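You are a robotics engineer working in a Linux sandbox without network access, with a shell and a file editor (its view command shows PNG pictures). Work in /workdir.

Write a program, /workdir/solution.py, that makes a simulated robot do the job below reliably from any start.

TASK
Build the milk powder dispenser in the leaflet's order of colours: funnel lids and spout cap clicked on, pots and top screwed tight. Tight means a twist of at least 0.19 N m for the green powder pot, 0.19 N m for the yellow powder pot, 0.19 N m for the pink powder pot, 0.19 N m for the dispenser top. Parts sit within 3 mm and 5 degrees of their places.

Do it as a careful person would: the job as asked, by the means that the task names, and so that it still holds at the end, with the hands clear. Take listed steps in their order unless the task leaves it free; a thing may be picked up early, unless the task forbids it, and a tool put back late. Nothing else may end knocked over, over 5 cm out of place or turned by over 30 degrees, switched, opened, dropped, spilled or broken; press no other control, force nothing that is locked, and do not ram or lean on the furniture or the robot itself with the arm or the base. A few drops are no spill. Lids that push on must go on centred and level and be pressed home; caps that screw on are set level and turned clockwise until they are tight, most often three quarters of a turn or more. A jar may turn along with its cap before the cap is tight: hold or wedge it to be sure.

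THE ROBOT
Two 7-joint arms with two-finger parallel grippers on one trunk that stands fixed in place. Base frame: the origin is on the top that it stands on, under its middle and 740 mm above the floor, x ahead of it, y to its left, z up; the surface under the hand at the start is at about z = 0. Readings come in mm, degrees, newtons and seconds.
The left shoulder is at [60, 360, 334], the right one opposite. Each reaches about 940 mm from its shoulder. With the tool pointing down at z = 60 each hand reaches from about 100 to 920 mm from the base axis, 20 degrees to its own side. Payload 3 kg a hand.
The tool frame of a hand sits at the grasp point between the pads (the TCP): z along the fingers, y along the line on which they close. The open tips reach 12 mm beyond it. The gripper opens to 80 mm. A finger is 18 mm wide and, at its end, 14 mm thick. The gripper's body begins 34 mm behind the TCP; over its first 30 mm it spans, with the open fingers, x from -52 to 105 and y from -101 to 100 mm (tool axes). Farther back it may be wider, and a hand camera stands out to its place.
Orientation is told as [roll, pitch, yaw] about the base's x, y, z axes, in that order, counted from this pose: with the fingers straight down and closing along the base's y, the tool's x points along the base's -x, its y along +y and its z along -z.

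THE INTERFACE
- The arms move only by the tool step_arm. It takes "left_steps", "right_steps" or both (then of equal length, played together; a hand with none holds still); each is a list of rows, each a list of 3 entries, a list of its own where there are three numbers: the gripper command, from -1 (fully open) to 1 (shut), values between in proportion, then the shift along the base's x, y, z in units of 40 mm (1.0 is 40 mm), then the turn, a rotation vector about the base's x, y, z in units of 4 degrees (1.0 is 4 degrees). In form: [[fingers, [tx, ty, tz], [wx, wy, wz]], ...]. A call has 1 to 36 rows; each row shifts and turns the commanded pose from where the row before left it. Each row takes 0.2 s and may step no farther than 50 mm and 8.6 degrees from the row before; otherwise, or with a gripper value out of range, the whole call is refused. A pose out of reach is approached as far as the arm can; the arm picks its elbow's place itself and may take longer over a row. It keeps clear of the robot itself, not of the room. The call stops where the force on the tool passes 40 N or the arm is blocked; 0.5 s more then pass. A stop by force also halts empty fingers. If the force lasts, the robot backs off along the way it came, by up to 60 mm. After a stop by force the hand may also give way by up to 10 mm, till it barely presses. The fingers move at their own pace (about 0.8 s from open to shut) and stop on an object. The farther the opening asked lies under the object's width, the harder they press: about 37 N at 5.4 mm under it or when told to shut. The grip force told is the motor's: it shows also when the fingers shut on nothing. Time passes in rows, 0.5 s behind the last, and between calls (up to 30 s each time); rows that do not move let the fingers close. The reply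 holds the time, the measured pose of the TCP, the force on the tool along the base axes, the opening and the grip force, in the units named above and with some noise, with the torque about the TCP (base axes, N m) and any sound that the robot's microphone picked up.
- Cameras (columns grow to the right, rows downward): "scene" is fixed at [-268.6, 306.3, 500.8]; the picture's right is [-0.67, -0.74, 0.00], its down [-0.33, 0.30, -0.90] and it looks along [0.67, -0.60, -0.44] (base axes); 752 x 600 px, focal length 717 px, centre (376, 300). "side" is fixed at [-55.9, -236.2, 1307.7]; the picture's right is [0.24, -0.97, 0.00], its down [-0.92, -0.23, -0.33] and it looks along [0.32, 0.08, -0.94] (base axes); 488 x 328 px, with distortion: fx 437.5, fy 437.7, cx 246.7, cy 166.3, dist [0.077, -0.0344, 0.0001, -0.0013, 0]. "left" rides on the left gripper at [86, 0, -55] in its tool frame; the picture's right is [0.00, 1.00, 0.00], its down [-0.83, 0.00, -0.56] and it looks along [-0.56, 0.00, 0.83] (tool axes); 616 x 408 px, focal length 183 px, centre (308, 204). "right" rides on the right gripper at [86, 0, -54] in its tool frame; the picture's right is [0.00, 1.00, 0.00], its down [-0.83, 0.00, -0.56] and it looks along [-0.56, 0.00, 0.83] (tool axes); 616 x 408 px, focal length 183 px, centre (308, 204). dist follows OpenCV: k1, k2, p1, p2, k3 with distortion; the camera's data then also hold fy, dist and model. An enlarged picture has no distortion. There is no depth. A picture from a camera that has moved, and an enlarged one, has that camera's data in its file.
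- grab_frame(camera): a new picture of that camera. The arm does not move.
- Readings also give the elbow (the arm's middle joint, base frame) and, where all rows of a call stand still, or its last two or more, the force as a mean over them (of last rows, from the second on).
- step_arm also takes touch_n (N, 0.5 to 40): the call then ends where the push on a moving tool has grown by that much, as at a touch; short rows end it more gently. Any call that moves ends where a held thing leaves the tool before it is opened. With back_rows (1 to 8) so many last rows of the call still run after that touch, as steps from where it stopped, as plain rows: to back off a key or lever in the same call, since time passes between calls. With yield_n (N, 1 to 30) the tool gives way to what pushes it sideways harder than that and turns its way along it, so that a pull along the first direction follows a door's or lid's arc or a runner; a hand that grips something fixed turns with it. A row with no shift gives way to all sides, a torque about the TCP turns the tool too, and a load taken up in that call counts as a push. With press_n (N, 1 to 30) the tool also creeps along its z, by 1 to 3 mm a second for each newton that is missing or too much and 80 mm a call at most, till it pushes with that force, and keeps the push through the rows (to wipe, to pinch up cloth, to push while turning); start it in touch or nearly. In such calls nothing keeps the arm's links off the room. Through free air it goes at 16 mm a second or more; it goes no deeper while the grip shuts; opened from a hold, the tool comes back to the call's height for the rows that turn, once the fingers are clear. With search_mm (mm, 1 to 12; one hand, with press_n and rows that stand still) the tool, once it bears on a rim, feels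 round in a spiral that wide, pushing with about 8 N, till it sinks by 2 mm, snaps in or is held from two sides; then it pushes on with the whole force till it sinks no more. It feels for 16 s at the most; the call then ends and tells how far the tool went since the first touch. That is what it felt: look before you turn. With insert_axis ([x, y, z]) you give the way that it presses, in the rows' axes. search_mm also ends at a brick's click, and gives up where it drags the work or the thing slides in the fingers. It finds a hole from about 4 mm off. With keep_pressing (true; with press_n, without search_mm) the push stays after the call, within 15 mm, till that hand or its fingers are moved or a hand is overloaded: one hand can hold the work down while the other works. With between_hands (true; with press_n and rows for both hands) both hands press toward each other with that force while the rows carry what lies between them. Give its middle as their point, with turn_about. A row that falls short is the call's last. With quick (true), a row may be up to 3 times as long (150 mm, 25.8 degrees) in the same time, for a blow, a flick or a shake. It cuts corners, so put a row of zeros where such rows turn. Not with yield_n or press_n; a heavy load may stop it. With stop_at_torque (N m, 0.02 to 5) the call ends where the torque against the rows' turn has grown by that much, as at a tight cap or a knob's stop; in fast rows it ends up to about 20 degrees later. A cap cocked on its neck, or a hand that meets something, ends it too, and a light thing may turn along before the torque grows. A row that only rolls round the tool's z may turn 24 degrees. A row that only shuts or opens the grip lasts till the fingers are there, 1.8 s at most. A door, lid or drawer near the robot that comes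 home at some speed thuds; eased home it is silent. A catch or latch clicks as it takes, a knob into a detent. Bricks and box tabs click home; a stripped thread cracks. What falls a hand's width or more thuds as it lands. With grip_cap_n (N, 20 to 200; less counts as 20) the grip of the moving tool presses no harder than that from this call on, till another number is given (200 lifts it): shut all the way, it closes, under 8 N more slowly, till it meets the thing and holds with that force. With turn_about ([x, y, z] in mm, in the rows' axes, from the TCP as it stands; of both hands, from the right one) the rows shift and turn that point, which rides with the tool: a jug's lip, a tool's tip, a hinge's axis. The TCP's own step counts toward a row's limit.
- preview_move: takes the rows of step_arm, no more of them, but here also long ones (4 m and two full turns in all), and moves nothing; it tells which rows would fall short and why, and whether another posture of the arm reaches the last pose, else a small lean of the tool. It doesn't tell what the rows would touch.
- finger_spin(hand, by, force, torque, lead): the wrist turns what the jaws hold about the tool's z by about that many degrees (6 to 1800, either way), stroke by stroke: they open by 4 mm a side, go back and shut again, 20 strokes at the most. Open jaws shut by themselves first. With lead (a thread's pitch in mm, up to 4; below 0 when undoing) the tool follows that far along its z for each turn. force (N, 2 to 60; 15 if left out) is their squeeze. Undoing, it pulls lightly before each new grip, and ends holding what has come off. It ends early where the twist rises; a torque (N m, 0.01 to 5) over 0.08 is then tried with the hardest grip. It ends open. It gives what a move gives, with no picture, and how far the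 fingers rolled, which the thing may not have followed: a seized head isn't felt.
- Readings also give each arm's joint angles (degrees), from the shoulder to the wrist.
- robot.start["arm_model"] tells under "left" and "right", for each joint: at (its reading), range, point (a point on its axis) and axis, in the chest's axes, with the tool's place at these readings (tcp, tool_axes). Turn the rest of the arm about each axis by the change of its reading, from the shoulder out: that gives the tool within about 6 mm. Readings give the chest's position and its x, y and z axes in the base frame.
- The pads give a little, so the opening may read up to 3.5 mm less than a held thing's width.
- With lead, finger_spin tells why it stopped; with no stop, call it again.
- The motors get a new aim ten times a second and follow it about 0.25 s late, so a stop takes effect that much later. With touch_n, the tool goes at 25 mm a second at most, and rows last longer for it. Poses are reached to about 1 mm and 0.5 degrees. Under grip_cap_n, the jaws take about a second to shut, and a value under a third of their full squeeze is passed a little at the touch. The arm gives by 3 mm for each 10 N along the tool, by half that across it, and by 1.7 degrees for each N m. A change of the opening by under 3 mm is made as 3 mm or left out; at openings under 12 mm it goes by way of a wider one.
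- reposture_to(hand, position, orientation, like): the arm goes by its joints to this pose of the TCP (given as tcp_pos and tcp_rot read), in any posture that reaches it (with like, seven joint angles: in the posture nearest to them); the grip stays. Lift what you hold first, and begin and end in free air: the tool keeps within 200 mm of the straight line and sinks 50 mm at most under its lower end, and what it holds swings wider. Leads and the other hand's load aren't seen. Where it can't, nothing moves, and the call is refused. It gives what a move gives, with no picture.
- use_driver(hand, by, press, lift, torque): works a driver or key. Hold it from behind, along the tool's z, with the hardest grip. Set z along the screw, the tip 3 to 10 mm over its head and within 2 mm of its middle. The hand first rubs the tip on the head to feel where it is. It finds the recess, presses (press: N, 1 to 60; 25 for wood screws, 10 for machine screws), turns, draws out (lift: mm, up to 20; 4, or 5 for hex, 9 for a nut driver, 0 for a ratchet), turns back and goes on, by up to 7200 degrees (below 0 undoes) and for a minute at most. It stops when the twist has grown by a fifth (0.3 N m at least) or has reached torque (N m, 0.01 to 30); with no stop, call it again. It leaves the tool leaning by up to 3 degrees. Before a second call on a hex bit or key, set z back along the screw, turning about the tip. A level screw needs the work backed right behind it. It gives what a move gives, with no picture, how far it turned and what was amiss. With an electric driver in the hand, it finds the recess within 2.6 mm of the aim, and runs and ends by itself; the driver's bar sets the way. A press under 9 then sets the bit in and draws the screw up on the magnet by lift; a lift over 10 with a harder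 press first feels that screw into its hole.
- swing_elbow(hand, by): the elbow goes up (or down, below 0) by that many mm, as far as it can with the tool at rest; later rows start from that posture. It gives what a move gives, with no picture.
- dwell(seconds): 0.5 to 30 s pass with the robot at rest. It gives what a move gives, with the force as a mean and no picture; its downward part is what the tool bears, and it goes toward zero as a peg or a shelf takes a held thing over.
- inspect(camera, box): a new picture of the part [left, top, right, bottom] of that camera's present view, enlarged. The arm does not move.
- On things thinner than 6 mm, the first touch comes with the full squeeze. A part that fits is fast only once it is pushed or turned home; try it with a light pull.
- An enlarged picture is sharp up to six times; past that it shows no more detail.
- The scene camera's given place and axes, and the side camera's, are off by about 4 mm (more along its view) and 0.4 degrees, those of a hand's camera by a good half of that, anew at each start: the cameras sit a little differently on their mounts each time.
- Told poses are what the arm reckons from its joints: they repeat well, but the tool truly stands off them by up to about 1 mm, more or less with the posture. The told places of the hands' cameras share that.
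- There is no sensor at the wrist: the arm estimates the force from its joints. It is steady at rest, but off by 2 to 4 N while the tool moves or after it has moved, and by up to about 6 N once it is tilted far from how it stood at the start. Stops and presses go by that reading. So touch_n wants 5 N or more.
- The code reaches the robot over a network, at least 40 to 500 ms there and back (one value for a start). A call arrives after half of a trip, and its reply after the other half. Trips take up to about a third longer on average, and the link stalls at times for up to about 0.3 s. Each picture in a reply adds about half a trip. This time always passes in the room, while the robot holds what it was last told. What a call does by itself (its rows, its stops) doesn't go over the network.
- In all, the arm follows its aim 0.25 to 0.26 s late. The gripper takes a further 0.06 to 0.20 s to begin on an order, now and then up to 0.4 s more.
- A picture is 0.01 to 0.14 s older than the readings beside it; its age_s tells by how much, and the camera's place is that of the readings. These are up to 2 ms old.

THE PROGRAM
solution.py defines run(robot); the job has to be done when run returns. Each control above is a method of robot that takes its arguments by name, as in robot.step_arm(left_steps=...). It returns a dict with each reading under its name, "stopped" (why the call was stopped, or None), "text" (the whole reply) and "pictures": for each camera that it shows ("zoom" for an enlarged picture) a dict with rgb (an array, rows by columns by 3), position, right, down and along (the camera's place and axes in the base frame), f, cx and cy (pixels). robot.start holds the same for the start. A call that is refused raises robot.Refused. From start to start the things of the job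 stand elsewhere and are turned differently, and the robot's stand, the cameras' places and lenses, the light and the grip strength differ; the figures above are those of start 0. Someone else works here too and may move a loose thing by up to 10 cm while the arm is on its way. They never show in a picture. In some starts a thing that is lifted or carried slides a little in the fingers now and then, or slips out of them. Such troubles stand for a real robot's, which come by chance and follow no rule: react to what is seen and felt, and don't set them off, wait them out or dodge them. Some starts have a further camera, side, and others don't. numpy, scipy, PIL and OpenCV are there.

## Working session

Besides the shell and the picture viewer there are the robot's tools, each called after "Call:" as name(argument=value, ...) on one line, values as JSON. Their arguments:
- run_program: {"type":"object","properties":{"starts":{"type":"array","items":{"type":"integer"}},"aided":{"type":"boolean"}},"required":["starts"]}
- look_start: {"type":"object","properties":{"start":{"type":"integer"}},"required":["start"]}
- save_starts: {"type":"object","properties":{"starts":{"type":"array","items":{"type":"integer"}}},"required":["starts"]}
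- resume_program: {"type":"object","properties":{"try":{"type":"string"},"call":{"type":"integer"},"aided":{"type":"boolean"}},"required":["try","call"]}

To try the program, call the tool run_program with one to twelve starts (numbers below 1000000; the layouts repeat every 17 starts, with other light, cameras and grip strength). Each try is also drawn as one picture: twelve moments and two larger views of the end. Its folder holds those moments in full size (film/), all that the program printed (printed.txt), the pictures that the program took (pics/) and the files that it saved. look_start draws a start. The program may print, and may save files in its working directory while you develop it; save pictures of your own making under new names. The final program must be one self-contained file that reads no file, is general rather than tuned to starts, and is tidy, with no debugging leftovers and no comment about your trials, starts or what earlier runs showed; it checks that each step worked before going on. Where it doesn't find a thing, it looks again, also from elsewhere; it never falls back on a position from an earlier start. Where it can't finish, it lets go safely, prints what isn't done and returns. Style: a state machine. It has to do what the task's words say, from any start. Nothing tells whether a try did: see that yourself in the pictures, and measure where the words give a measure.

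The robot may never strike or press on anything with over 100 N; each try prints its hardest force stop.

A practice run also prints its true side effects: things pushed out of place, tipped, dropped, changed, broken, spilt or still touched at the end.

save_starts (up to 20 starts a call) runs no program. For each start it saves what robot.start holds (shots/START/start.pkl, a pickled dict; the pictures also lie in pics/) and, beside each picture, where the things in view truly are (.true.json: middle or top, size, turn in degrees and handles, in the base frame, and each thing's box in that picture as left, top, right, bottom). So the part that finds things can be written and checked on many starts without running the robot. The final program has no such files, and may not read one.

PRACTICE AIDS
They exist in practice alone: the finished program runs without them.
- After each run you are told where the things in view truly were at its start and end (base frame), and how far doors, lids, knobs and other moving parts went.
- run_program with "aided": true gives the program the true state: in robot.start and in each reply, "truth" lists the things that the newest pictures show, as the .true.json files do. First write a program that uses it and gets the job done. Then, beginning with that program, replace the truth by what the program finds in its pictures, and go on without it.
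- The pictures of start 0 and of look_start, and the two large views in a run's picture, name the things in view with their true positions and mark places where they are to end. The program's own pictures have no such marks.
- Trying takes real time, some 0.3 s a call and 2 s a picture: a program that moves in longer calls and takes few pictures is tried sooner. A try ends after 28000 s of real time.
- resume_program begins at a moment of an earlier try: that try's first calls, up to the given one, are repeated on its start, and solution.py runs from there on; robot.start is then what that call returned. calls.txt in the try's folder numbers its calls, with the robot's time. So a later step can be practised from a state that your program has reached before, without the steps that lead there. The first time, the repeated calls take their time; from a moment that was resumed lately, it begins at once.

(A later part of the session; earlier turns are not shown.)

Call:
run_program(starts=[127,128,129,130,131,132,133,134,135,136,137,138])

```text
start 127: the program ran to its end; ended at 774 s after 490 calls; force stops 0; side effects: none; picture: runs/053_start127/film.png
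truly, at the start (base frame, mm): blue powder pot middle [428.0, -190.0, 26.0], turned 136.0 degrees; blue funnel lid middle [123.0, 44.0, 12.0], turned 137.0 degrees; green powder pot middle [658.0, -294.0, 26.0], turned -72.0 degrees; green funnel lid middle [563.0, -376.0, 12.0], turned -155.0 degrees; yellow powder pot middle [41.0, 188.0, 26.0], turned -40.0 degrees; yellow funnel lid middle [223.0, -57.0, 12.0], turned 120.0 degrees; pink powder pot middle [342.0, -34.0, 26.0], turned 88.0 degrees; pink funnel lid middle [314.0, -164.0, 12.0], turned -87.0 degrees; spout cap middle [280.0, 124.0, 6.0], turned -98.0 degrees; dispenser top middle [122.0, -193.0, 14.0], turned -140.0 degrees; dispenser leaflet middle [560.0, 71.0, 133.0], turned -47.0 degrees
truly, at the end (base frame, mm): blue powder pot middle [465.0, -145.0, 26.0], turned -149.0 degrees; blue funnel lid middle [465.0, -145.0, 58.0], turned -7.0 degrees; green powder pot middle [465.0, -145.0, 80.0], turned -116.0 degrees; green funnel lid middle [465.0, -145.0, 112.0], turned -18.0 degrees; yellow powder pot middle [465.0, -145.0, 134.0], turned -23.0 degrees; yellow funnel lid middle [465.0, -145.0, 166.0], turned -79.0 degrees; pink powder pot middle [465.0, -145.0, 188.0], turned 163.0 degrees; pink funnel lid middle [465.0, -145.0, 220.0], turned 156.0 degrees; spout cap middle [465.0, -145.0, 232.0], turned 41.0 degrees; dispenser top middle [465.0, -145.0, 231.0], turned 72.0 degrees
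grasp: the left hand was stopped: stopped in row 5 (left hand): the held thing left the tool; the commanded pose is now the measured one
The dispenser is built.

start 128: the program ran to its end; ended at 877 s after 519 calls; force stops 0; side effects: none; picture: runs/053_start128/film.png
truly, at the start (base frame, mm): blue powder pot middle [426.0, -110.0, 26.0], turned 44.0 degrees; blue funnel lid middle [317.0, -129.0, 12.0], turned 158.0 degrees; green powder pot middle [591.0, -356.0, 26.0], turned 73.0 degrees; green funnel lid middle [311.0, -287.0, 12.0], turned 21.0 degrees; yellow powder pot middle [154.0, 135.0, 26.0], turned 165.0 degrees; yellow funnel lid middle [163.0, -12.0, 12.0], turned 88.0 degrees; pink powder pot middle [438.0, -487.0, 26.0], turned -62.0 degrees; pink funnel lid middle [488.0, -193.0, 12.0], turned 165.0 degrees; spout cap middle [101.0, -87.0, 6.0], turned 130.0 degrees; dispenser top middle [167.0, -282.0, 14.0], turned -134.0 degrees; dispenser leaflet middle [521.0, 71.0, 133.0], turned -40.0 degrees
truly, at the end (base frame, mm): blue powder pot middle [428.0, -106.0, 26.0], turned 110.0 degrees; blue funnel lid middle [428.0, -106.0, 58.0], turned -130.0 degrees; green powder pot middle [428.0, -106.0, 80.0], turned 140.0 degrees; green funnel lid middle [428.0, -106.0, 112.0], turned -85.0 degrees; yellow powder pot middle [428.0, -106.0, 134.0], turned 146.0 degrees; yellow funnel lid middle [428.0, -106.0, 166.0], turned -118.0 degrees; pink powder pot middle [428.0, -106.0, 188.0], turned 109.0 degrees; pink funnel lid middle [428.0, -106.0, 220.0], turned -2.0 degrees; spout cap middle [428.0, -106.0, 232.0], turned 70.0 degrees; dispenser top middle [428.0, -106.0, 231.0], turned -107.0 degrees
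carry: the left hand was stopped: stopped in row 3 (left hand): the held thing left the tool; the commanded pose is now the measured one
The dispenser is built.

start 129: the program ran to its end; ended at 797 s after 494 calls; force stops 0; side effects: none; picture: runs/053_start129/film.png
truly, at the start (base frame, mm): blue powder pot middle [288.0, 90.0, 26.0], turned 97.0 degrees; blue funnel lid middle [295.0, -195.0, 12.0], turned 71.0 degrees; green powder pot middle [488.0, -228.0, 26.0], turned 88.0 degrees; green funnel lid middle [408.0, -77.0, 12.0], turned -48.0 degrees; yellow powder pot middle [162.0, 151.0, 26.0], turned -85.0 degrees; yellow funnel lid middle [134.0, -63.0, 12.0], turned -148.0 degrees; pink powder pot middle [528.0, -473.0, 26.0], turned -22.0 degrees; pink funnel lid middle [380.0, -252.0, 12.0], turned -45.0 degrees; spout cap middle [227.0, -134.0, 6.0], turned -24.0 degrees; dispenser top middle [189.0, -247.0, 14.0], turned 33.0 degrees; dispenser leaflet middle [565.0, 49.0, 133.0], turned -47.0 degrees
truly, at the end (base frame, mm): blue powder pot middle [342.0, 2.0, 26.0], turned 13.0 degrees; blue funnel lid middle [343.0, 2.0, 58.0], turned -30.0 degrees; green powder pot middle [343.0, 2.0, 80.0], turned -56.0 degrees; green funnel lid middle [343.0, 2.0, 112.0], turned 38.0 degrees; yellow powder pot middle [343.0, 2.0, 134.0], turned -118.0 degrees; yellow funnel lid middle [343.0, 2.0, 166.0], turned 41.0 degrees; pink powder pot middle [343.0, 2.0, 189.0], turned 141.0 degrees; pink funnel lid middle [343.0, 2.0, 221.0], turned -10.0 degrees; spout cap middle [343.0, 2.0, 233.0], turned -109.0 degrees; dispenser top middle [343.0, 2.0, 231.0], turned -112.0 degrees; dispenser leaflet middle [565.0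, 49.0, 133.0], turned -47.0 degrees
The dispenser is built.

start 130: the program ran to its end; ended at 1158 s after 715 calls; force stops 0; side effects: none; picture: runs/053_start130/film.png
truly, at the start (base frame, mm): blue powder pot middle [259.0, -236.0, 26.0], turned 164.0 degrees; blue funnel lid middle [114.0, 204.0, 12.0], turned -163.0 degrees; green powder pot middle [672.0, -314.0, 26.0], turned 67.0 degrees; green funnel lid middle [228.0, -407.0, 12.0], turned 107.0 degrees; yellow powder pot middle [100.0, -168.0, 26.0], turned -159.0 degrees; yellow funnel lid middle [419.0, -87.0, 12.0], turned 38.0 degrees; pink powder pot middle [224.0, -92.0, 26.0], turned -68.0 degrees; pink funnel lid middle [438.0, -463.0, 12.0], turned 52.0 degrees; spout cap middle [364.0, -197.0, 6.0], turned -55.0 degrees; dispenser top middle [288.0, 6.0, 14.0], turned -103.0 degrees; dispenser leaflet middle [557.0, -11.0, 133.0], turned -45.0 degrees
truly, at the end (base frame, mm): blue powder pot middle [486.0, -226.0, 26.0], turned -74.0 degrees; blue funnel lid middle [486.0, -226.0, 58.0], turned 158.0 degrees; green powder pot middle [486.0, -226.0, 80.0], turned 69.0 degrees; green funnel lid middle [486.0, -226.0, 112.0], turned 147.0 degrees; yellow powder pot middle [486.0, -226.0, 134.0], turned -60.0 degrees; yellow funnel lid middle [486.0, -226.0, 166.0], turned 177.0 degrees; pink powder pot middle [486.0, -226.0, 188.0], turned 11.0 degrees; pink funnel lid middle [486.0, -226.0, 220.0], turned -34.0 degrees; spout cap middle [486.0, -226.0, 232.0], turned 170.0 degrees; dispenser top middle [486.0, -226.0, 231.0], turned 82.0 degrees; dispenser leaflet middle [557.0, -11.0, 133.0], turned -45.0 degrees
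put_down: the left hand was stopped: stopped in row 4 (left hand): the held thing left the tool; the commanded pose is now the measured one
carry: the left hand was stopped: stopped in row 7 (left hand): the held thing left the tool; the commanded pose is now the measured one
put_down: the left hand was stopped: stopped in row 2 (left hand): the held thing left the tool; the commanded pose is now the measured one
turn_over: the right fingers shut to 0.0 mm, not 26.0
turn_over: the right hand was stopped: stopped in row 7 (right hand): the held thing left the tool; the commanded pose is now the measured one
The dispenser is built.

start 131: the program ran to its end; ended at 809 s after 516 calls; force stops 0; side effects: none; picture: runs/053_start131/film.png
truly, at the start (base frame, mm): blue powder pot middle [379.0, -277.0, 26.0], turned 164.0 degrees; blue funnel lid middle [104.0, 182.0, 12.0], turned 131.0 degrees; green powder pot middle [644.0, -265.0, 26.0], turned -38.0 degrees; green funnel lid middle [567.0, -384.0, 12.0], turned -62.0 degrees; yellow powder pot middle [207.0, 149.0, 26.0], turned 132.0 degrees; yellow funnel lid middle [229.0, -29.0, 12.0], turned -79.0 degrees; pink powder pot middle [237.0, -263.0, 26.0], turned -174.0 degrees; pink funnel lid middle [482.0, -213.0, 12.0], turned 122.0 degrees; spout cap middle [72.0, -227.0, 6.0], turned -153.0 degrees; dispenser top middle [392.0, -156.0, 14.0], turned 103.0 degrees; dispenser leaflet middle [516.0, 114.0, 133.0], turned -47.0 degrees
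truly, at the end (base frame, mm): blue powder pot middle [384.0, -38.0, 26.0], turned -121.0 degrees; blue funnel lid middle [384.0, -38.0, 58.0], turned 84.0 degrees; green powder pot middle [384.0, -38.0, 80.0], turned -24.0 degrees; green funnel lid middle [384.0, -38.0, 112.0], turned 106.0 degrees; yellow powder pot middle [384.0, -38.0, 134.0], turned -109.0 degrees; yellow funnel lid middle [384.0, -38.0, 166.0], turned 104.0 degrees; pink powder pot middle [384.0, -38.0, 188.0], turned 24.0 degrees; pink funnel lid middle [384.0, -38.0, 220.0], turned 36.0 degrees; spout cap middle [384.0, -38.0, 232.0], turned -102.0 degrees; dispenser top middle [384.0, -38.0, 231.0], turned -13.0 degrees; dispenser leaflet middle [516.0, 114.0, 133.0], turned -47.0 degrees
The dispenser is built.

start 132: the program ran to its end; ended at 1117 s after 647 calls; force stops 0; side effects: none; picture: runs/053_start132/film.png
truly, at the start (base frame, mm): blue powder pot middle [261.0, -145.0, 26.0], turned 72.0 degrees; blue funnel lid middle [144.0, -191.0, 12.0], turned 83.0 degrees; green powder pot middle [381.0, -297.0, 26.0], turned 51.0 degrees; green funnel lid middle [305.0, -6.0, 12.0], turned -179.0 degrees; yellow powder pot middle [100.0, 83.0, 26.0], turned -154.0 degrees; yellow funnel lid middle [217.0, 70.0, 12.0], turned -60.0 degrees; pink powder pot middle [594.0, -471.0, 26.0], turned -54.0 degrees; pink funnel lid middle [496.0, -367.0, 12.0], turned -33.0 degrees; spout cap middle [232.0, -251.0, 6.0], turned -48.0 degrees; dispenser top middle [37.0, 158.0, 14.0], turned -15.0 degrees; dispenser leaflet middle [496.0, 60.0, 133.0], turned -48.0 degrees
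truly, at the end (base frame, mm): blue powder pot middle [465.0, -199.0, 26.0], turned -13.0 degrees; blue funnel lid middle [465.0, -199.0, 58.0], turned -179.0 degrees; green powder pot middle [465.0, -199.0, 80.0], turned -116.0 degrees; green funnel lid middle [465.0, -199.0, 112.0], turned 13.0 degrees; yellow powder pot middle [465.0, -199.0, 134.0], turned -133.0 degrees; yellow funnel lid middle [465.0, -199.0, 166.0], turned 58.0 degrees; pink powder pot middle [465.0, -199.0, 188.0], turned -161.0 degrees; pink funnel lid middle [465.0, -199.0, 220.0], turned -133.0 degrees; spout cap middle [465.0, -199.0, 232.0], turned -162.0 degrees; dispenser top middle [465.0, -199.0, 231.0], turned 109.0 degrees
grasp: the blue powder pot is not where it was
set_on: the right hand was stopped: stopped in row 5 (right hand): the held thing left the tool; the commanded pose is now the measured one
put_down: the right hand was stopped: stopped in row 10 (right hand): the held thing left the tool; the commanded pose is now the measured one
The dispenser is built.

start 133: the program ran to its end; ended at 1022 s after 581 calls; force stops 0; side effects: none; picture: runs/053_start133/film.png
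truly, at the start (base frame, mm): blue powder pot middle [220.0, -203.0, 26.0], turned 117.0 degrees; blue funnel lid middle [-109.0, 191.0, 12.0], turned -141.0 degrees; green powder pot middle [489.0, -274.0, 26.0], turned -114.0 degrees; green funnel lid middle [479.0, -105.0, 12.0], turned -28.0 degrees; yellow powder pot middle [117.0, 78.0, 26.0], turned -51.0 degrees; yellow funnel lid middle [273.0, 113.0, 12.0], turned 10.0 degrees; pink powder pot middle [586.0, -365.0, 26.0], turned 30.0 degrees; pink funnel lid middle [271.0, -342.0, 12.0], turned -140.0 degrees; spout cap middle [388.0, -245.0, 6.0], turned 75.0 degrees; dispenser top middle [190.0, -4.0, 14.0], turned -83.0 degrees; dispenser leaflet middle [515.0, 116.0, 133.0], turned -43.0 degrees
truly, at the end (base frame, mm): blue powder pot middle [370.0, -73.0, 26.0], turned 80.0 degrees; blue funnel lid middle [370.0, -73.0, 58.0], turned 165.0 degrees; green powder pot middle [370.0, -73.0, 80.0], turned 91.0 degrees; green funnel lid middle [370.0, -73.0, 112.0], turned -86.0 degrees; yellow powder pot middle [370.0, -73.0, 134.0], turned 28.0 degrees; yellow funnel lid middle [370.0, -73.0, 166.0], turned 104.0 degrees; pink powder pot middle [370.0, -73.0, 188.0], turned -140.0 degrees; pink funnel lid middle [370.0, -73.0, 220.0], turned 176.0 degrees; spout cap middle [370.0, -73.0, 232.0], turned -45.0 degrees; dispenser top middle [370.0, -73.0, 231.0], turned 52.0 degrees; dispenser leaflet middle [515.0, 116.0, 133.0], turned -43.0 degrees
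put_down: the left hand was stopped: stopped in row 6 (left hand): the arm was blocked (arm near the robot's body); the commanded pose is now the measured one
screw: the right hand fell short
The dispenser is built.

start 134: the program ran to its end; ended at 4447 s after 1203 calls; force stops 0; side effects: none; picture: runs/053_start134/film.png
truly, at the start (base frame, mm): blue powder pot middle [217.0, -60.0, 26.0], turned -115.0 degrees; blue funnel lid middle [510.0, 345.0, 12.0], turned -80.0 degrees; green powder pot middle [257.0, -317.0, 26.0], turned -165.0 degrees; green funnel lid middle [350.0, -178.0, 12.0], turned -73.0 degrees; yellow powder pot middle [295.0, 340.0, 26.0], turned 45.0 degrees; yellow funnel lid middle [405.0, -87.0, 12.0], turned 120.0 degrees; pink powder pot middle [382.0, -330.0, 26.0], turned 97.0 degrees; pink funnel lid middle [144.0, -178.0, 12.0], turned 45.0 degrees; spout cap middle [346.0, 99.0, 6.0], turned -85.0 degrees; dispenser top middle [184.0, 83.0, 14.0], turned 5.0 degrees; dispenser leaflet middle [601.0, -105.0, 133.0], turned -96.0 degrees
truly, at the end (base frame, mm): blue powder pot middle [332.0, 502.0, 29.0], turned -149.0 degrees; blue funnel lid middle [348.0, 475.0, 29.0], turned -149.0 degrees; green powder pot middle [360.0, 456.0, 29.0], turned -149.0 degrees; green funnel lid middle [376.0, 428.0, 29.0], turned 31.0 degrees; yellow powder pot middle [388.0, 409.0, 29.0], turned -149.0 degrees; yellow funnel lid middle [404.0, 382.0, 29.0], turned 31.0 degrees; pink powder pot middle [416.0, 363.0, 29.0], turned 31.0 degrees; pink funnel lid middle [432.0, 336.0, 29.0], turned 31.0 degrees; spout cap middle [438.0, 325.0, 29.0], turned -149.0 degrees; dispenser top middle [440.0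, 322.0, 29.0], turned 31.0 degrees; dispenser leaflet middle [601.0, -105.0, 133.0], turned -96.0 degrees
tighten: the other hand cannot reach the lid
carry: the left arm did not arrive: stopped (left hand): the held thing left the tool; the commanded pose is now the measured one
set_on: the dispenser top sits 3.0 mm too high
set_on: the stack is not where it was
search: not found: pile up to the spout cap
search: not found: pile up to the spout cap
search: not found: pile up to the spout cap
search: not found: pile up to the spout cap
search: not found: pile up to the spout cap
search: not found: pile up to the spout cap
search: not found: pile up to the spout cap
search: not found: pile up to the spout cap
search: not found: pile up to the spout cap
search: not found: pile up to the spout cap
search: not found: pile up to the spout cap
search: not found: pile up to the spout cap
search: not found: pile up to the spout cap
Not done: dispenser top, pile up to the spout cap has fallen

start 135: the program ran to its end; ended at 769 s after 495 calls; force stops 0; side effects: none; picture: runs/053_start135/film.png
truly, at the start (base frame, mm): blue powder pot middle [202.0, -259.0, 26.0], turned -75.0 degrees; blue funnel lid middle [120.0, 160.0, 12.0], turned 118.0 degrees; green powder pot middle [584.0, -469.0, 26.0], turned 105.0 degrees; green funnel lid middle [400.0, -243.0, 12.0], turned -154.0 degrees; yellow powder pot middle [240.0, 71.0, 26.0], turned -14.0 degrees; yellow funnel lid middle [489.0, -159.0, 12.0], turned -139.0 degrees; pink powder pot middle [343.0, -54.0, 26.0], turned -110.0 degrees; pink funnel lid middle [496.0, -291.0, 12.0], turned 121.0 degrees; spout cap middle [298.0, -250.0, 6.0], turned 84.0 degrees; dispenser top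 middle [137.0, -50.0, 14.0], turned 81.0 degrees; dispenser leaflet middle [477.0, 122.0, 133.0], turned -35.0 degrees
truly, at the end (base frame, mm): blue powder pot middle [423.0, -103.0, 26.0], turned 21.0 degrees; blue funnel lid middle [423.0, -103.0, 58.0], turned -10.0 degrees; green powder pot middle [423.0, -103.0, 80.0], turned 39.0 degrees; green funnel lid middle [423.0, -103.0, 112.0], turned -22.0 degrees; yellow powder pot middle [423.0, -103.0, 134.0], turned -117.0 degrees; yellow funnel lid middle [423.0, -103.0, 166.0], turned -137.0 degrees; pink powder pot middle [423.0, -103.0, 189.0], turned -76.0 degrees; pink funnel lid middle [423.0, -103.0, 221.0], turned -148.0 degrees; spout cap middle [423.0, -103.0, 233.0], turned 175.0 degrees; dispenser top middle [423.0, -103.0, 231.0], turned -125.0 degrees; dispenser leaflet middle [477.0, 122.0, 133.0], turned -35.0 degrees
The dispenser is built.

start 136: the program ran to its end; ended at 785 s after 465 calls; force stops 0; side effects: none; picture: runs/053_start136/film.png
truly, at the start (base frame, mm): blue powder pot middle [484.0, -239.0, 26.0], turned 4.0 degrees; blue funnel lid middle [213.0, 66.0, 12.0], turned -110.0 degrees; green powder pot middle [513.0, -356.0, 26.0], turned 35.0 degrees; green funnel lid middle [256.0, -172.0, 12.0], turned 108.0 degrees; yellow powder pot middle [170.0, -89.0, 26.0], turned -77.0 degrees; yellow funnel lid middle [423.0, -136.0, 12.0], turned 23.0 degrees; pink powder pot middle [336.0, -23.0, 26.0], turned -119.0 degrees; pink funnel lid middle [370.0, -408.0, 12.0], turned -148.0 degrees; spout cap middle [278.0, -360.0, 6.0], turned 124.0 degrees; dispenser top middle [312.0, -276.0, 14.0], turned 163.0 degrees; dispenser leaflet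 middle [505.0, 90.0, 133.0], turned -49.0 degrees
truly, at the end (base frame, mm): blue powder pot middle [488.0, -242.0, 26.0], turned 90.0 degrees; blue funnel lid middle [488.0, -242.0, 58.0], turned -101.0 degrees; green powder pot middle [488.0, -242.0, 80.0], turned 117.0 degrees; green funnel lid middle [488.0, -242.0, 112.0], turned -148.0 degrees; yellow powder pot middle [488.0, -242.0, 134.0], turned -167.0 degrees; yellow funnel lid middle [488.0, -242.0, 166.0], turned 49.0 degrees; pink powder pot middle [488.0, -242.0, 188.0], turned -34.0 degrees; pink funnel lid middle [488.0, -242.0, 220.0], turned -31.0 degrees; spout cap middle [488.0, -242.0, 232.0], turned 13.0 degrees; dispenser top middle [488.0, -242.0, 231.0], turned 161.0 degrees
The dispenser is built.

start 137: the program ran to its end; ended at 951 s after 604 calls; force stops 0; side effects: none; picture: runs/053_start137/film.png
truly, at the start (base frame, mm): blue powder pot middle [202.0, -92.0, 26.0], turned -131.0 degrees; blue funnel lid middle [310.0, -314.0, 12.0], turned 175.0 degrees; green powder pot middle [455.0, -479.0, 26.0], turned 62.0 degrees; green funnel lid middle [404.0, -169.0, 12.0], turned -51.0 degrees; yellow powder pot middle [58.0, 98.0, 26.0], turned -75.0 degrees; yellow funnel lid middle [176.0, -213.0, 12.0], turned 51.0 degrees; pink powder pot middle [517.0, -219.0, 26.0], turned 24.0 degrees; pink funnel lid middle [368.0, -408.0, 12.0], turned 152.0 degrees; spout cap middle [106.0, 38.0, 6.0], turned -113.0 degrees; dispenser top middle [247.0, 59.0, 14.0], turned 28.0 degrees; dispenser leaflet middle [498.0, 93.0, 133.0], turned -58.0 degrees
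truly, at the end (base frame, mm): blue powder pot middle [361.0, -56.0, 26.0], turned -142.0 degrees; blue funnel lid middle [361.0, -56.0, 58.0], turned 132.0 degrees; green powder pot middle [361.0, -56.0, 80.0], turned 30.0 degrees; green funnel lid middle [361.0, -56.0, 112.0], turned -131.0 degrees; yellow powder pot middle [361.0, -56.0, 134.0], turned 8.0 degrees; yellow funnel lid middle [361.0, -56.0, 166.0], turned 78.0 degrees; pink powder pot middle [361.0, -56.0, 188.0], turned -9.0 degrees; pink funnel lid middle [361.0, -56.0, 220.0], turned 63.0 degrees; spout cap middle [361.0, -56.0, 232.0], turned 93.0 degrees; dispenser top middle [361.0, -56.0, 231.0], turned -49.0 degrees; dispenser leaflet middle [498.0, 93.0, 133.0], turned -58.0 degrees
carry: the left hand was stopped: stopped in row 11 (left hand): the held thing left the tool; the commanded pose is now the measured one
carry: the right hand was stopped: stopped in row 4 (right hand): the held thing left the tool; the commanded pose is now the measured one
grasp: the right hand was stopped: stopped in row 5 (right hand): the held thing left the tool; the commanded pose is now the measured one
carry: the right hand was stopped: stopped in row 5 (right hand): the held thing left the tool; the commanded pose is now the measured one
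The dispenser is built.

start 138: the program ran to its end; ended at 776 s after 504 calls; force stops 0; side effects: none; picture: runs/053_start138/film.png
truly, at the start (base frame, mm): blue powder pot middle [154.0, -219.0, 26.0], turned 64.0 degrees; blue funnel lid middle [273.0, 65.0, 12.0], turned -50.0 degrees; green powder pot middle [476.0, -384.0, 26.0], turned -157.0 degrees; green funnel lid middle [262.0, -280.0, 12.0], turned -165.0 degrees; yellow powder pot middle [156.0, -10.0, 26.0], turned 64.0 degrees; yellow funnel lid middle [230.0, -173.0, 12.0], turned 56.0 degrees; pink powder pot middle [320.0, -66.0, 26.0], turned -3.0 degrees; pink funnel lid middle [436.0, -252.0, 12.0], turned -172.0 degrees; spout cap middle [73.0, -157.0, 6.0], turned -119.0 degrees; dispenser top middle [318.0, -213.0, 14.0], turned 46.0 degrees; dispenser leaflet middle [592.0, 16.0, 133.0], turned -54.0 degrees
truly, at the end (base frame, mm): blue powder pot middle [441.0, -121.0, 26.0], turned 30.0 degrees; blue funnel lid middle [441.0, -121.0, 58.0], turned 142.0 degrees; green powder pot middle [441.0, -121.0, 80.0], turned -153.0 degrees; green funnel lid middle [441.0, -121.0, 112.0], turned -141.0 degrees; yellow powder pot middle [441.0, -121.0, 134.0], turned -139.0 degrees; yellow funnel lid middle [441.0, -121.0, 166.0], turned 53.0 degrees; pink powder pot middle [441.0, -121.0, 189.0], turned -125.0 degrees; pink funnel lid middle [441.0, -121.0, 221.0], turned 82.0 degrees; spout cap middle [441.0, -121.0, 233.0], turned 170.0 degrees; dispenser top middle [441.0, -121.0, 231.0], turned -144.0 degrees; dispenser leaflet middle [592.0, 16.0, 133.0], turned -54.0 degrees
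grasp: the right fingers shut to 0.0 mm, not 18.5
The dispenser is built.
```

```bash
cd /workdir && cp solution.py tmp/sol_053.py && ls runs/053_start134 && ls runs/053_start134/film && cat runs/053_start134/printed.txt | head -120 && wc -l solution.py
```

```text
calls.txt
film
film.png
pics
printed.txt
solution.py
00_0s.png
01_101s.png
02_165s.png
03_323s.png
04_686s.png
05_1087s.png
06_1384s.png
07_1929s.png
08_2666s.png
09_3475s.png
10_3873s.png
11_4447s.png
tighten: the other hand cannot reach the lid
carry: the left arm did not arrive: stopped (left hand): the held thing left the tool; the commanded pose is now the measured one
set_on: the dispenser top sits 3.0 mm too high
set_on: the stack is not where it was
search: not found: pile up to the spout cap
search: not found: pile up to the spout cap
search: not found: pile up to the spout cap
search: not found: pile up to the spout cap
search: not found: pile up to the spout cap
search: not found: pile up to the spout cap
search: not found: pile up to the spout cap
search: not found: pile up to the spout cap
search: not found: pile up to the spout cap
search: not found: pile up to the spout cap
search: not found: pile up to the spout cap
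search: not found: pile up to the spout cap
search: not found: pile up to the spout cap
Not done: dispenser top, pile up to the spout cap has fallen
2317 solution.py
```

View /workdir/runs/053_start134/film.png

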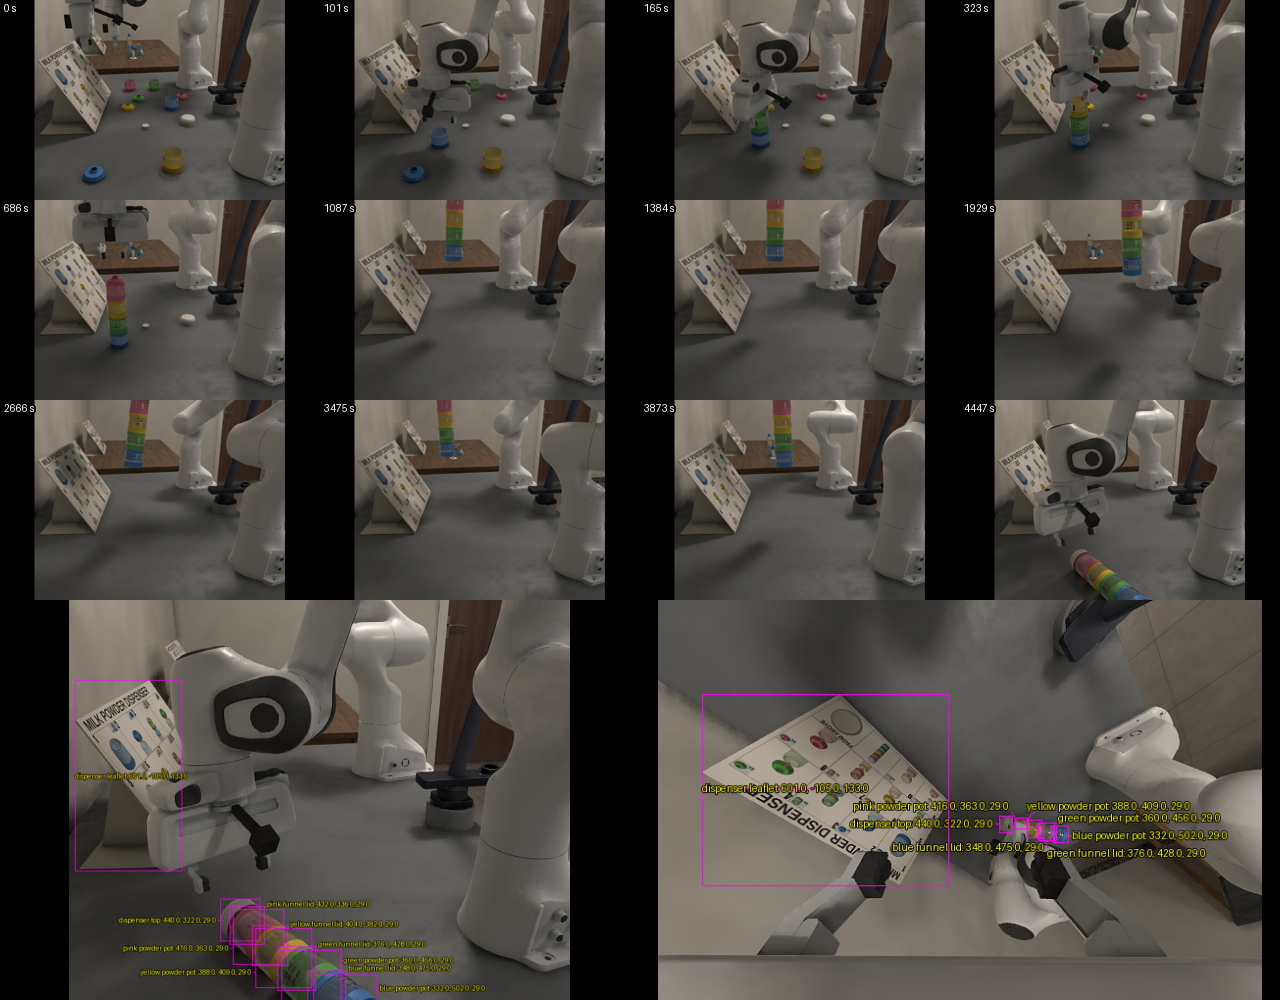

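```bash
cd /workdir && wc -l runs/053_start134/calls.txt && awk '{print}' runs/053_start134/calls.txt | cut -c1-220 | awk 'NR<=3' && grep -n "" runs/053_start134/calls.txt | cut -c1-200 | sed -n '330,460p'
```

```text
1190 runs/053_start134/calls.txt
1 1.5 s step_arm
2 2.4 s step_arm
3 3.8 s step_arm
330:330 568.1 s step_arm
331:331 569.1 s reposture_to
332:332 571.1 s step_arm
333:333 571.2 s inspect
334:334 571.5 s inspect
335:335 573.4 s step_arm
336:336 574.2 s step_arm
337:337 574.9 s step_arm
338:338 578.0 s step_arm
339:339 583.5 s step_arm
340:340 585.1 s step_arm
341:341 586.1 s step_arm
342:342 588.7 s step_arm
343:343 590.4 s step_arm
344:344 595.7 s step_arm
345:345 597.3 s step_arm
346:346 598.3 s step_arm
347:347 599.1 s step_arm
348:348 601.7 s step_arm
349:349 603.3 s step_arm
350:350 604.7 s step_arm
351:351 610.1 s step_arm
352:352 611.7 s step_arm
353:353 612.8 s step_arm
354:354 613.6 s step_arm
355:355 616.0 s step_arm
356:356 618.6 s reposture_to
357:357 620.7 s reposture_to
358:358 622.2 s reposture_to
359:359 623.9 s step_arm
360:360 625.1 s step_arm
361:361 627.0 s step_arm
362:362 627.8 s step_arm
363:363 628.6 s step_arm
364:364 630.3 s step_arm
365:365 631.0 s step_arm
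366:366 631.9 s step_arm
367:367 632.6 s step_arm
368:368 633.4 s step_arm
369:369 634.2 s step_arm
370:370 635.0 s step_arm
371:371 636.5 s step_arm
372:372 638.3 s step_arm
373:373 639.3 s step_arm
374:374 640.5 s step_arm
375:375 641.6 s step_arm
376:376 641.7 s inspect
377:377 644.2 s step_arm
378:378 646.1 s reposture_to
379:379 648.3 s reposture_to
380:380 650.6 s reposture_to
381:381 652.3 s reposture_to
382:382 653.8 s reposture_to
383:383 653.9 s grab_frame
384:384 654.0 s inspect
385:385 655.4 s step_arm
386:386 656.6 s step_arm
387:387 657.4 s step_arm
388:388 658.1 s step_arm
389:389 658.9 s step_arm
390:390 660.9 s step_arm
391:391 660.9 s inspect
392:392 662.8 s step_arm
393:393 665.0 s reposture_to
394:394 669.7 s step_arm
395:395 670.9 s reposture_to
396:396 671.0 s inspect
397:397 671.3 s inspect
398:398 673.1 s step_arm
399:399 673.9 s step_arm
400:400 674.6 s step_arm
401:401 677.6 s step_arm
402:402 679.8 s step_arm
403:403 682.0 s step_arm
404:404 683.5 s step_arm
405:405 684.7 s step_arm
406:406 685.9 s step_arm
407:407 686.0 s inspect
408:408 688.7 s step_arm
409:409 689.6 s step_arm
410:410 691.6 s reposture_to
411:411 693.1 s reposture_to
412:412 693.1 s grab_frame
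413:413 693.3 s inspect
414:414 693.5 s inspect
415:415 694.7 s step_arm
416:416 696.2 s step_arm
417:417 697.2 s step_arm
418:418 697.3 s inspect
419:419 699.0 s step_arm
420:420 700.9 s step_arm
421:421 701.8 s reposture_to
422:422 703.8 s step_arm
423:423 704.7 s reposture_to
424:424 704.8 s inspect
425:425 705.0 s inspect
426:426 706.9 s step_arm
427:427 707.7 s step_arm
428:428 711.0 s step_arm
429:429 713.2 s step_arm
430:430 715.3 s step_arm
431:431 716.9 s step_arm
432:432 717.9 s step_arm
433:433 719.1 s step_arm
434:434 719.1 s inspect
435:435 721.9 s step_arm
436:436 723.1 s step_arm
437:437 725.5 s reposture_to
438:438 727.7 s reposture_to
439:439 729.2 s reposture_to
440:440 729.3 s grab_frame
441:441 729.5 s inspect
442:442 730.5 s step_arm
443:443 732.1 s step_arm
444:444 733.8 s step_arm
445:445 733.9 s inspect
446:446 735.6 s step_arm
447:447 737.3 s reposture_to
448:448 738.9 s step_arm
449:449 740.9 s reposture_to
450:450 741.0 s grab_frame
451:451 741.1 s inspect
452:452 741.6 s inspect
453:453 743.8 s inspect
454:454 747.7 s inspect
455:455 752.7 s reposture_to
456:456 754.3 s reposture_to
457:457 755.9 s reposture_to
458:458 757.4 s reposture_to
459:459 757.5 s grab_frame
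460:460 757.8 s inspect
```

```bash
cd /workdir && grep -n "def \|^class " solution.py | sed -n '1,250p'
```

```text
14:class Trouble(Exception):
18:class Refusal(Trouble):
24:def _turn(angle, i, j):
34:def rot_x(angle):
38:def rot_y(angle):
42:def rot_z(angle):
46:def rot_vec(vector):
50:def vec_of(matrix):
54:def angles_of(matrix):
61:def wrap(angle):
65:def norm(vector):
69:def unit(vector):
73:def at(xy, z):
77:def grid_of(*ranges):
85:def tool_axes(yaw, lean=0.0):
90:def lean_of(axes):
94:def balls(*capsules):
103:def gap_between(a, b):
143:def placed(local, pos, axes):
149:class Arm:
152:    def __init__(self, name, start):
162:    def read(self, reply):
168:    def frames(self, joints):
180:    def tool(self, joints):
183:    def slack(self, joints):
187:    def postures(self, pos, axes, step=6.0, slack=3.0):
216:    def jacobian(self, joints):
224:    def agility(self, joints):
228:    def follow(self, joints, shift=(0, 0, 0), turn=(0, 0, 0)):
244:    def hand_balls(self, pos, axes, opening=None, load=None):
250:    def link_balls(self, joints):
257:    def all_balls(self, joints=None, opening=None):
265:class Kind:
282:    def size(self):
286:    def squeeze(self):
291:    def rights_itself(self):
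295:    def grip_level(self, lean):
299:    def depth(self, up):
320:class Part:
338:    def name(self):
344:    def top(self):
348:    def middle(self):
352:    def tipped(self):
357:    def inverted(self):
361:    def all_members(self):
364:    def breaks(self):
369:    def agrees(self, other):
373:    def by_ends(self, axes):
377:    def gripped_like(self, axes):
385:    def grip_point(self, axes):
395:    def posts(self):
410:def joined(members):
429:class Grip:
438:    def lean(self):
442:    def balls(self):
452:    def tool_pose(self, foot, axes):
460:class Table:
463:    def __init__(self):
472:    def held(self):
475:    def part(self, kind, colour):
478:    def loose(self):
481:    def lost(self):
484:    def pile(self, part):
488:    def place(self, part, point):
497:    def whole(self, member):
501:    def _exchange(self, old, new, stacked):
506:    def _members(self):
509:    def lose(self, part):
517:    def split(self, part, pieces):
522:    def resolve(self):
529:    def covered(self, part):
534:    def seat_of(self, part):
539:    def mount(self, part):
544:    def posts(self, without=()):
558:class Leaflet:
563:    def local(self, points):
566:    def face(self, across, down):
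573:    def distance(self, points):
581:    def walls(self, discs):
591:def gap_to_posts(body, posts):
601:class Scene:
613:    def _room_gap(self, body, margin):
618:    def hand_gap(self, pos, axes):
628:    def gap(self, joints):
644:    def path_gap(self, paths):
649:class Route:
653:    def __init__(self, scene, start, goal):
659:    def find(self):
672:    def _spare(self, joints):
677:    def _advance(self, a, b):
686:    def _sample(self, tree):
696:    def _grow(self, tree, aim):
704:    def _branch(node):
711:    def _shortened(self, path):
726:class Rig:
729:    def __init__(self, robot):
734:    def other(self, arm):
737:    def call(self, control, **arguments):
748:    def heard(self, *words):
751:    def forget(self, *words):
754:    def step(self, arm, shift=(0, 0, 0), turn=(0, 0, 0), pace=20.0, spin=8.0, rows=1, may_stop=False, **options):
768:    def move(self, arm, pos, axes=None, **options):
773:    def settle(self, arm, pos, axes, within=0.5):
780:    def grip(self, arm, opening, **options):
784:    def travel(self, scene, goal):
800:    def glide(self, scene, end):
813:    def reposture(self, arm, start, end):
851:class Way:
859:def nearest_lean(lean, level=0.0):
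864:def back_off(axes):
869:def peek_shift(axes):
874:class Planner:
877:    def __init__(self, rig, table):
880:    def scene(self, arm, without=(), other=None, **options):
886:    def walls(self):
891:    def scene_alone(self, arm, without=(), **options):
898:    def _comfort(arm, paths):
907:    def _ways(self, scene, poses, approach, step=8.0, keep=240):
925:    def _descents(self, scene, poses):
928:    def grasps(self, arm, part, xy=None, lean=0.0, without=()):
936:    def pickups(self, arm, part, without=()):
956:    def any_grasps(self, part, without=()):
961:    def obstacles(self, part):
969:    def uprightings(self, arm):
983:    def takings(self, giver, joints):
996:    def handovers(self, giver):
1009:    def fittings(self, arm, part, xy, foot):
1011:        def approach(joints, axes):
1021:    def holds(self, turner, joints, part):
1026:        def approach(joints, axes):
1054:    def lookouts(self, arm, xy, yaw):
1058:    def rolls(self, arm, part):
1063:    def ways_out(self, arm, needed):
1073:    def free_spots(self, part, room):
1087:    def _reach_margin(self, spots):
1092:    def cramp(self, turner, part, spots):
1096:    def better_spot(self, arm, part, lean, takers, wanted):
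1113:    def nearest_spots(self, arm):
1119:    def spare_spot(self, arm):
1127:    def _passage(self, spots, part, height, without):
1141:    def site(self, steps, shunned):
1163:class View:
1166:    def __init__(self, picture, eye, blockers):
1173:    def pixels(self, points):
1177:    def scale(self, point):
1181:    def frames(self, points):
1185:    def sees(self, points, margin=0.0):
1194:    def open_pixels(self):
1201:    def sample(self, image, points):
1207:    def slopes(self, blur):
1213:def outline(pieces, eye):
1250:class Fit:
1258:def fit_outline(view, pieces, foot, axes, reach, trust=0.0, pitch=1.3):
1268:    def pose(values):
1274:    def scorer(values, blur):
1282:        def score(values):
1292:    def refined(values):
1320:def colour_match(contrast, colour):
1329:def likeness(view, part, spots):
1339:def axes_along(up):
1343:class Cover:
1347:    def __init__(self, view, part):
1363:    def marks(self, middles, ups):
1375:    def poses(self, point):
1377:        def distinct(marks, ups, count):
1404:def fit_lying(view, kind, middle, up, reach, pitch=1.3):
1412:def fit_near(view, kind, middle, up, reach):
1418:def in_line(view, point, level):
1423:def plain_fits(view, kind, point, reach):
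1436:def best_fit(kind, fits):
1441:def fit_fallen(view, part, point):
1458:def find_leaflet(views):
1460:    def border(margin):
1466:    def marks(poses, margin):
1490:def read_order(view, leaflet):
1507:class Eyes:
1510:    def __init__(self, rig, table):
1520:    def view(self, arm, point=None, size=50.0, loaded=True):
1537:    def _fit(self, view, part, xy, reach, depth=0.0):
1543:    def _standing(self, view, part, fit):
1549:    def _readings(self, view, point, rival):
1557:    def _identify(self, arm, point, rivals):
1579:    def _in_sight(self, view, part, spots, others):
1591:    def _others(self, part):
1595:    def _candidates(self, view, part):
1615:    def read_leaflet(self):
1629:    def scan(self, arm):
1651:    def measure(self, arm, part, depth=4.0):
1656:    def locate(self, arm, part):
1676:    def calibrate(self, arm, sightings):
1686:    def in_hand(self, arm, fresh=False):
1719:class Job:
1722:    def __init__(self, robot):
1739:    def done(self):
1744:    def part(self):
1748:    def run(self):
1763:    def make_way(self, arm, needed):
1769:    def worn(self, way):
1774:    def go(self, ways):
1789:    def go_empty(self, ways, part):
1799:    def reach_down(self, part, pos, axes):
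1807:    def shut(self, arm, kind):
1813:    def attach(self, part, foot, up, like):
1819:    def take(self, part):
1827:    def check_grip(self, fresh=False):
1833:    def held_foot(self):
1836:    def let_go(self):
1842:    def ease(self):
1846:    def lower(self, depth):
1850:    def set_down(self):
1864:    def release_hold(self):
1875:    def fittings(self, arm):
1879:    def cost(self, way):
1884:    def shifts(self, part, takers, needed=-np.inf):
1893:    def shun(self, xy, radius=70.0):
1899:    def take_stand(self):
1906:    def read_leaflet(self):
1917:    def search(self):
1931:    def calibrate(self):
1956:    def decide(self):
1983:    def pull_test(self):
1992:    def choose_site(self):
2008:    def approach(self):
2025:    def make_room(self):
2038:    def grasp(self):
2060:    def put_down(self):
2074:    def carry(self):
2085:    def approach_tipped(self):
2094:    def stand_up(self):
2107:    def turn_over(self):
2132:    def set_on(self):
2159:    def click(self):
2174:    def screw(self):
2200:    def bring_holder(self):
2214:    def tighten(self):
2246:    def regrip(self):
2265:    def withdraw(self):
2275:    def come_clear(self):
2291:    def recover(self):
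2295:    def finish(self):
2301:    def give_up(self):
2307:    def abandon(self):
2316:def run(robot):
```

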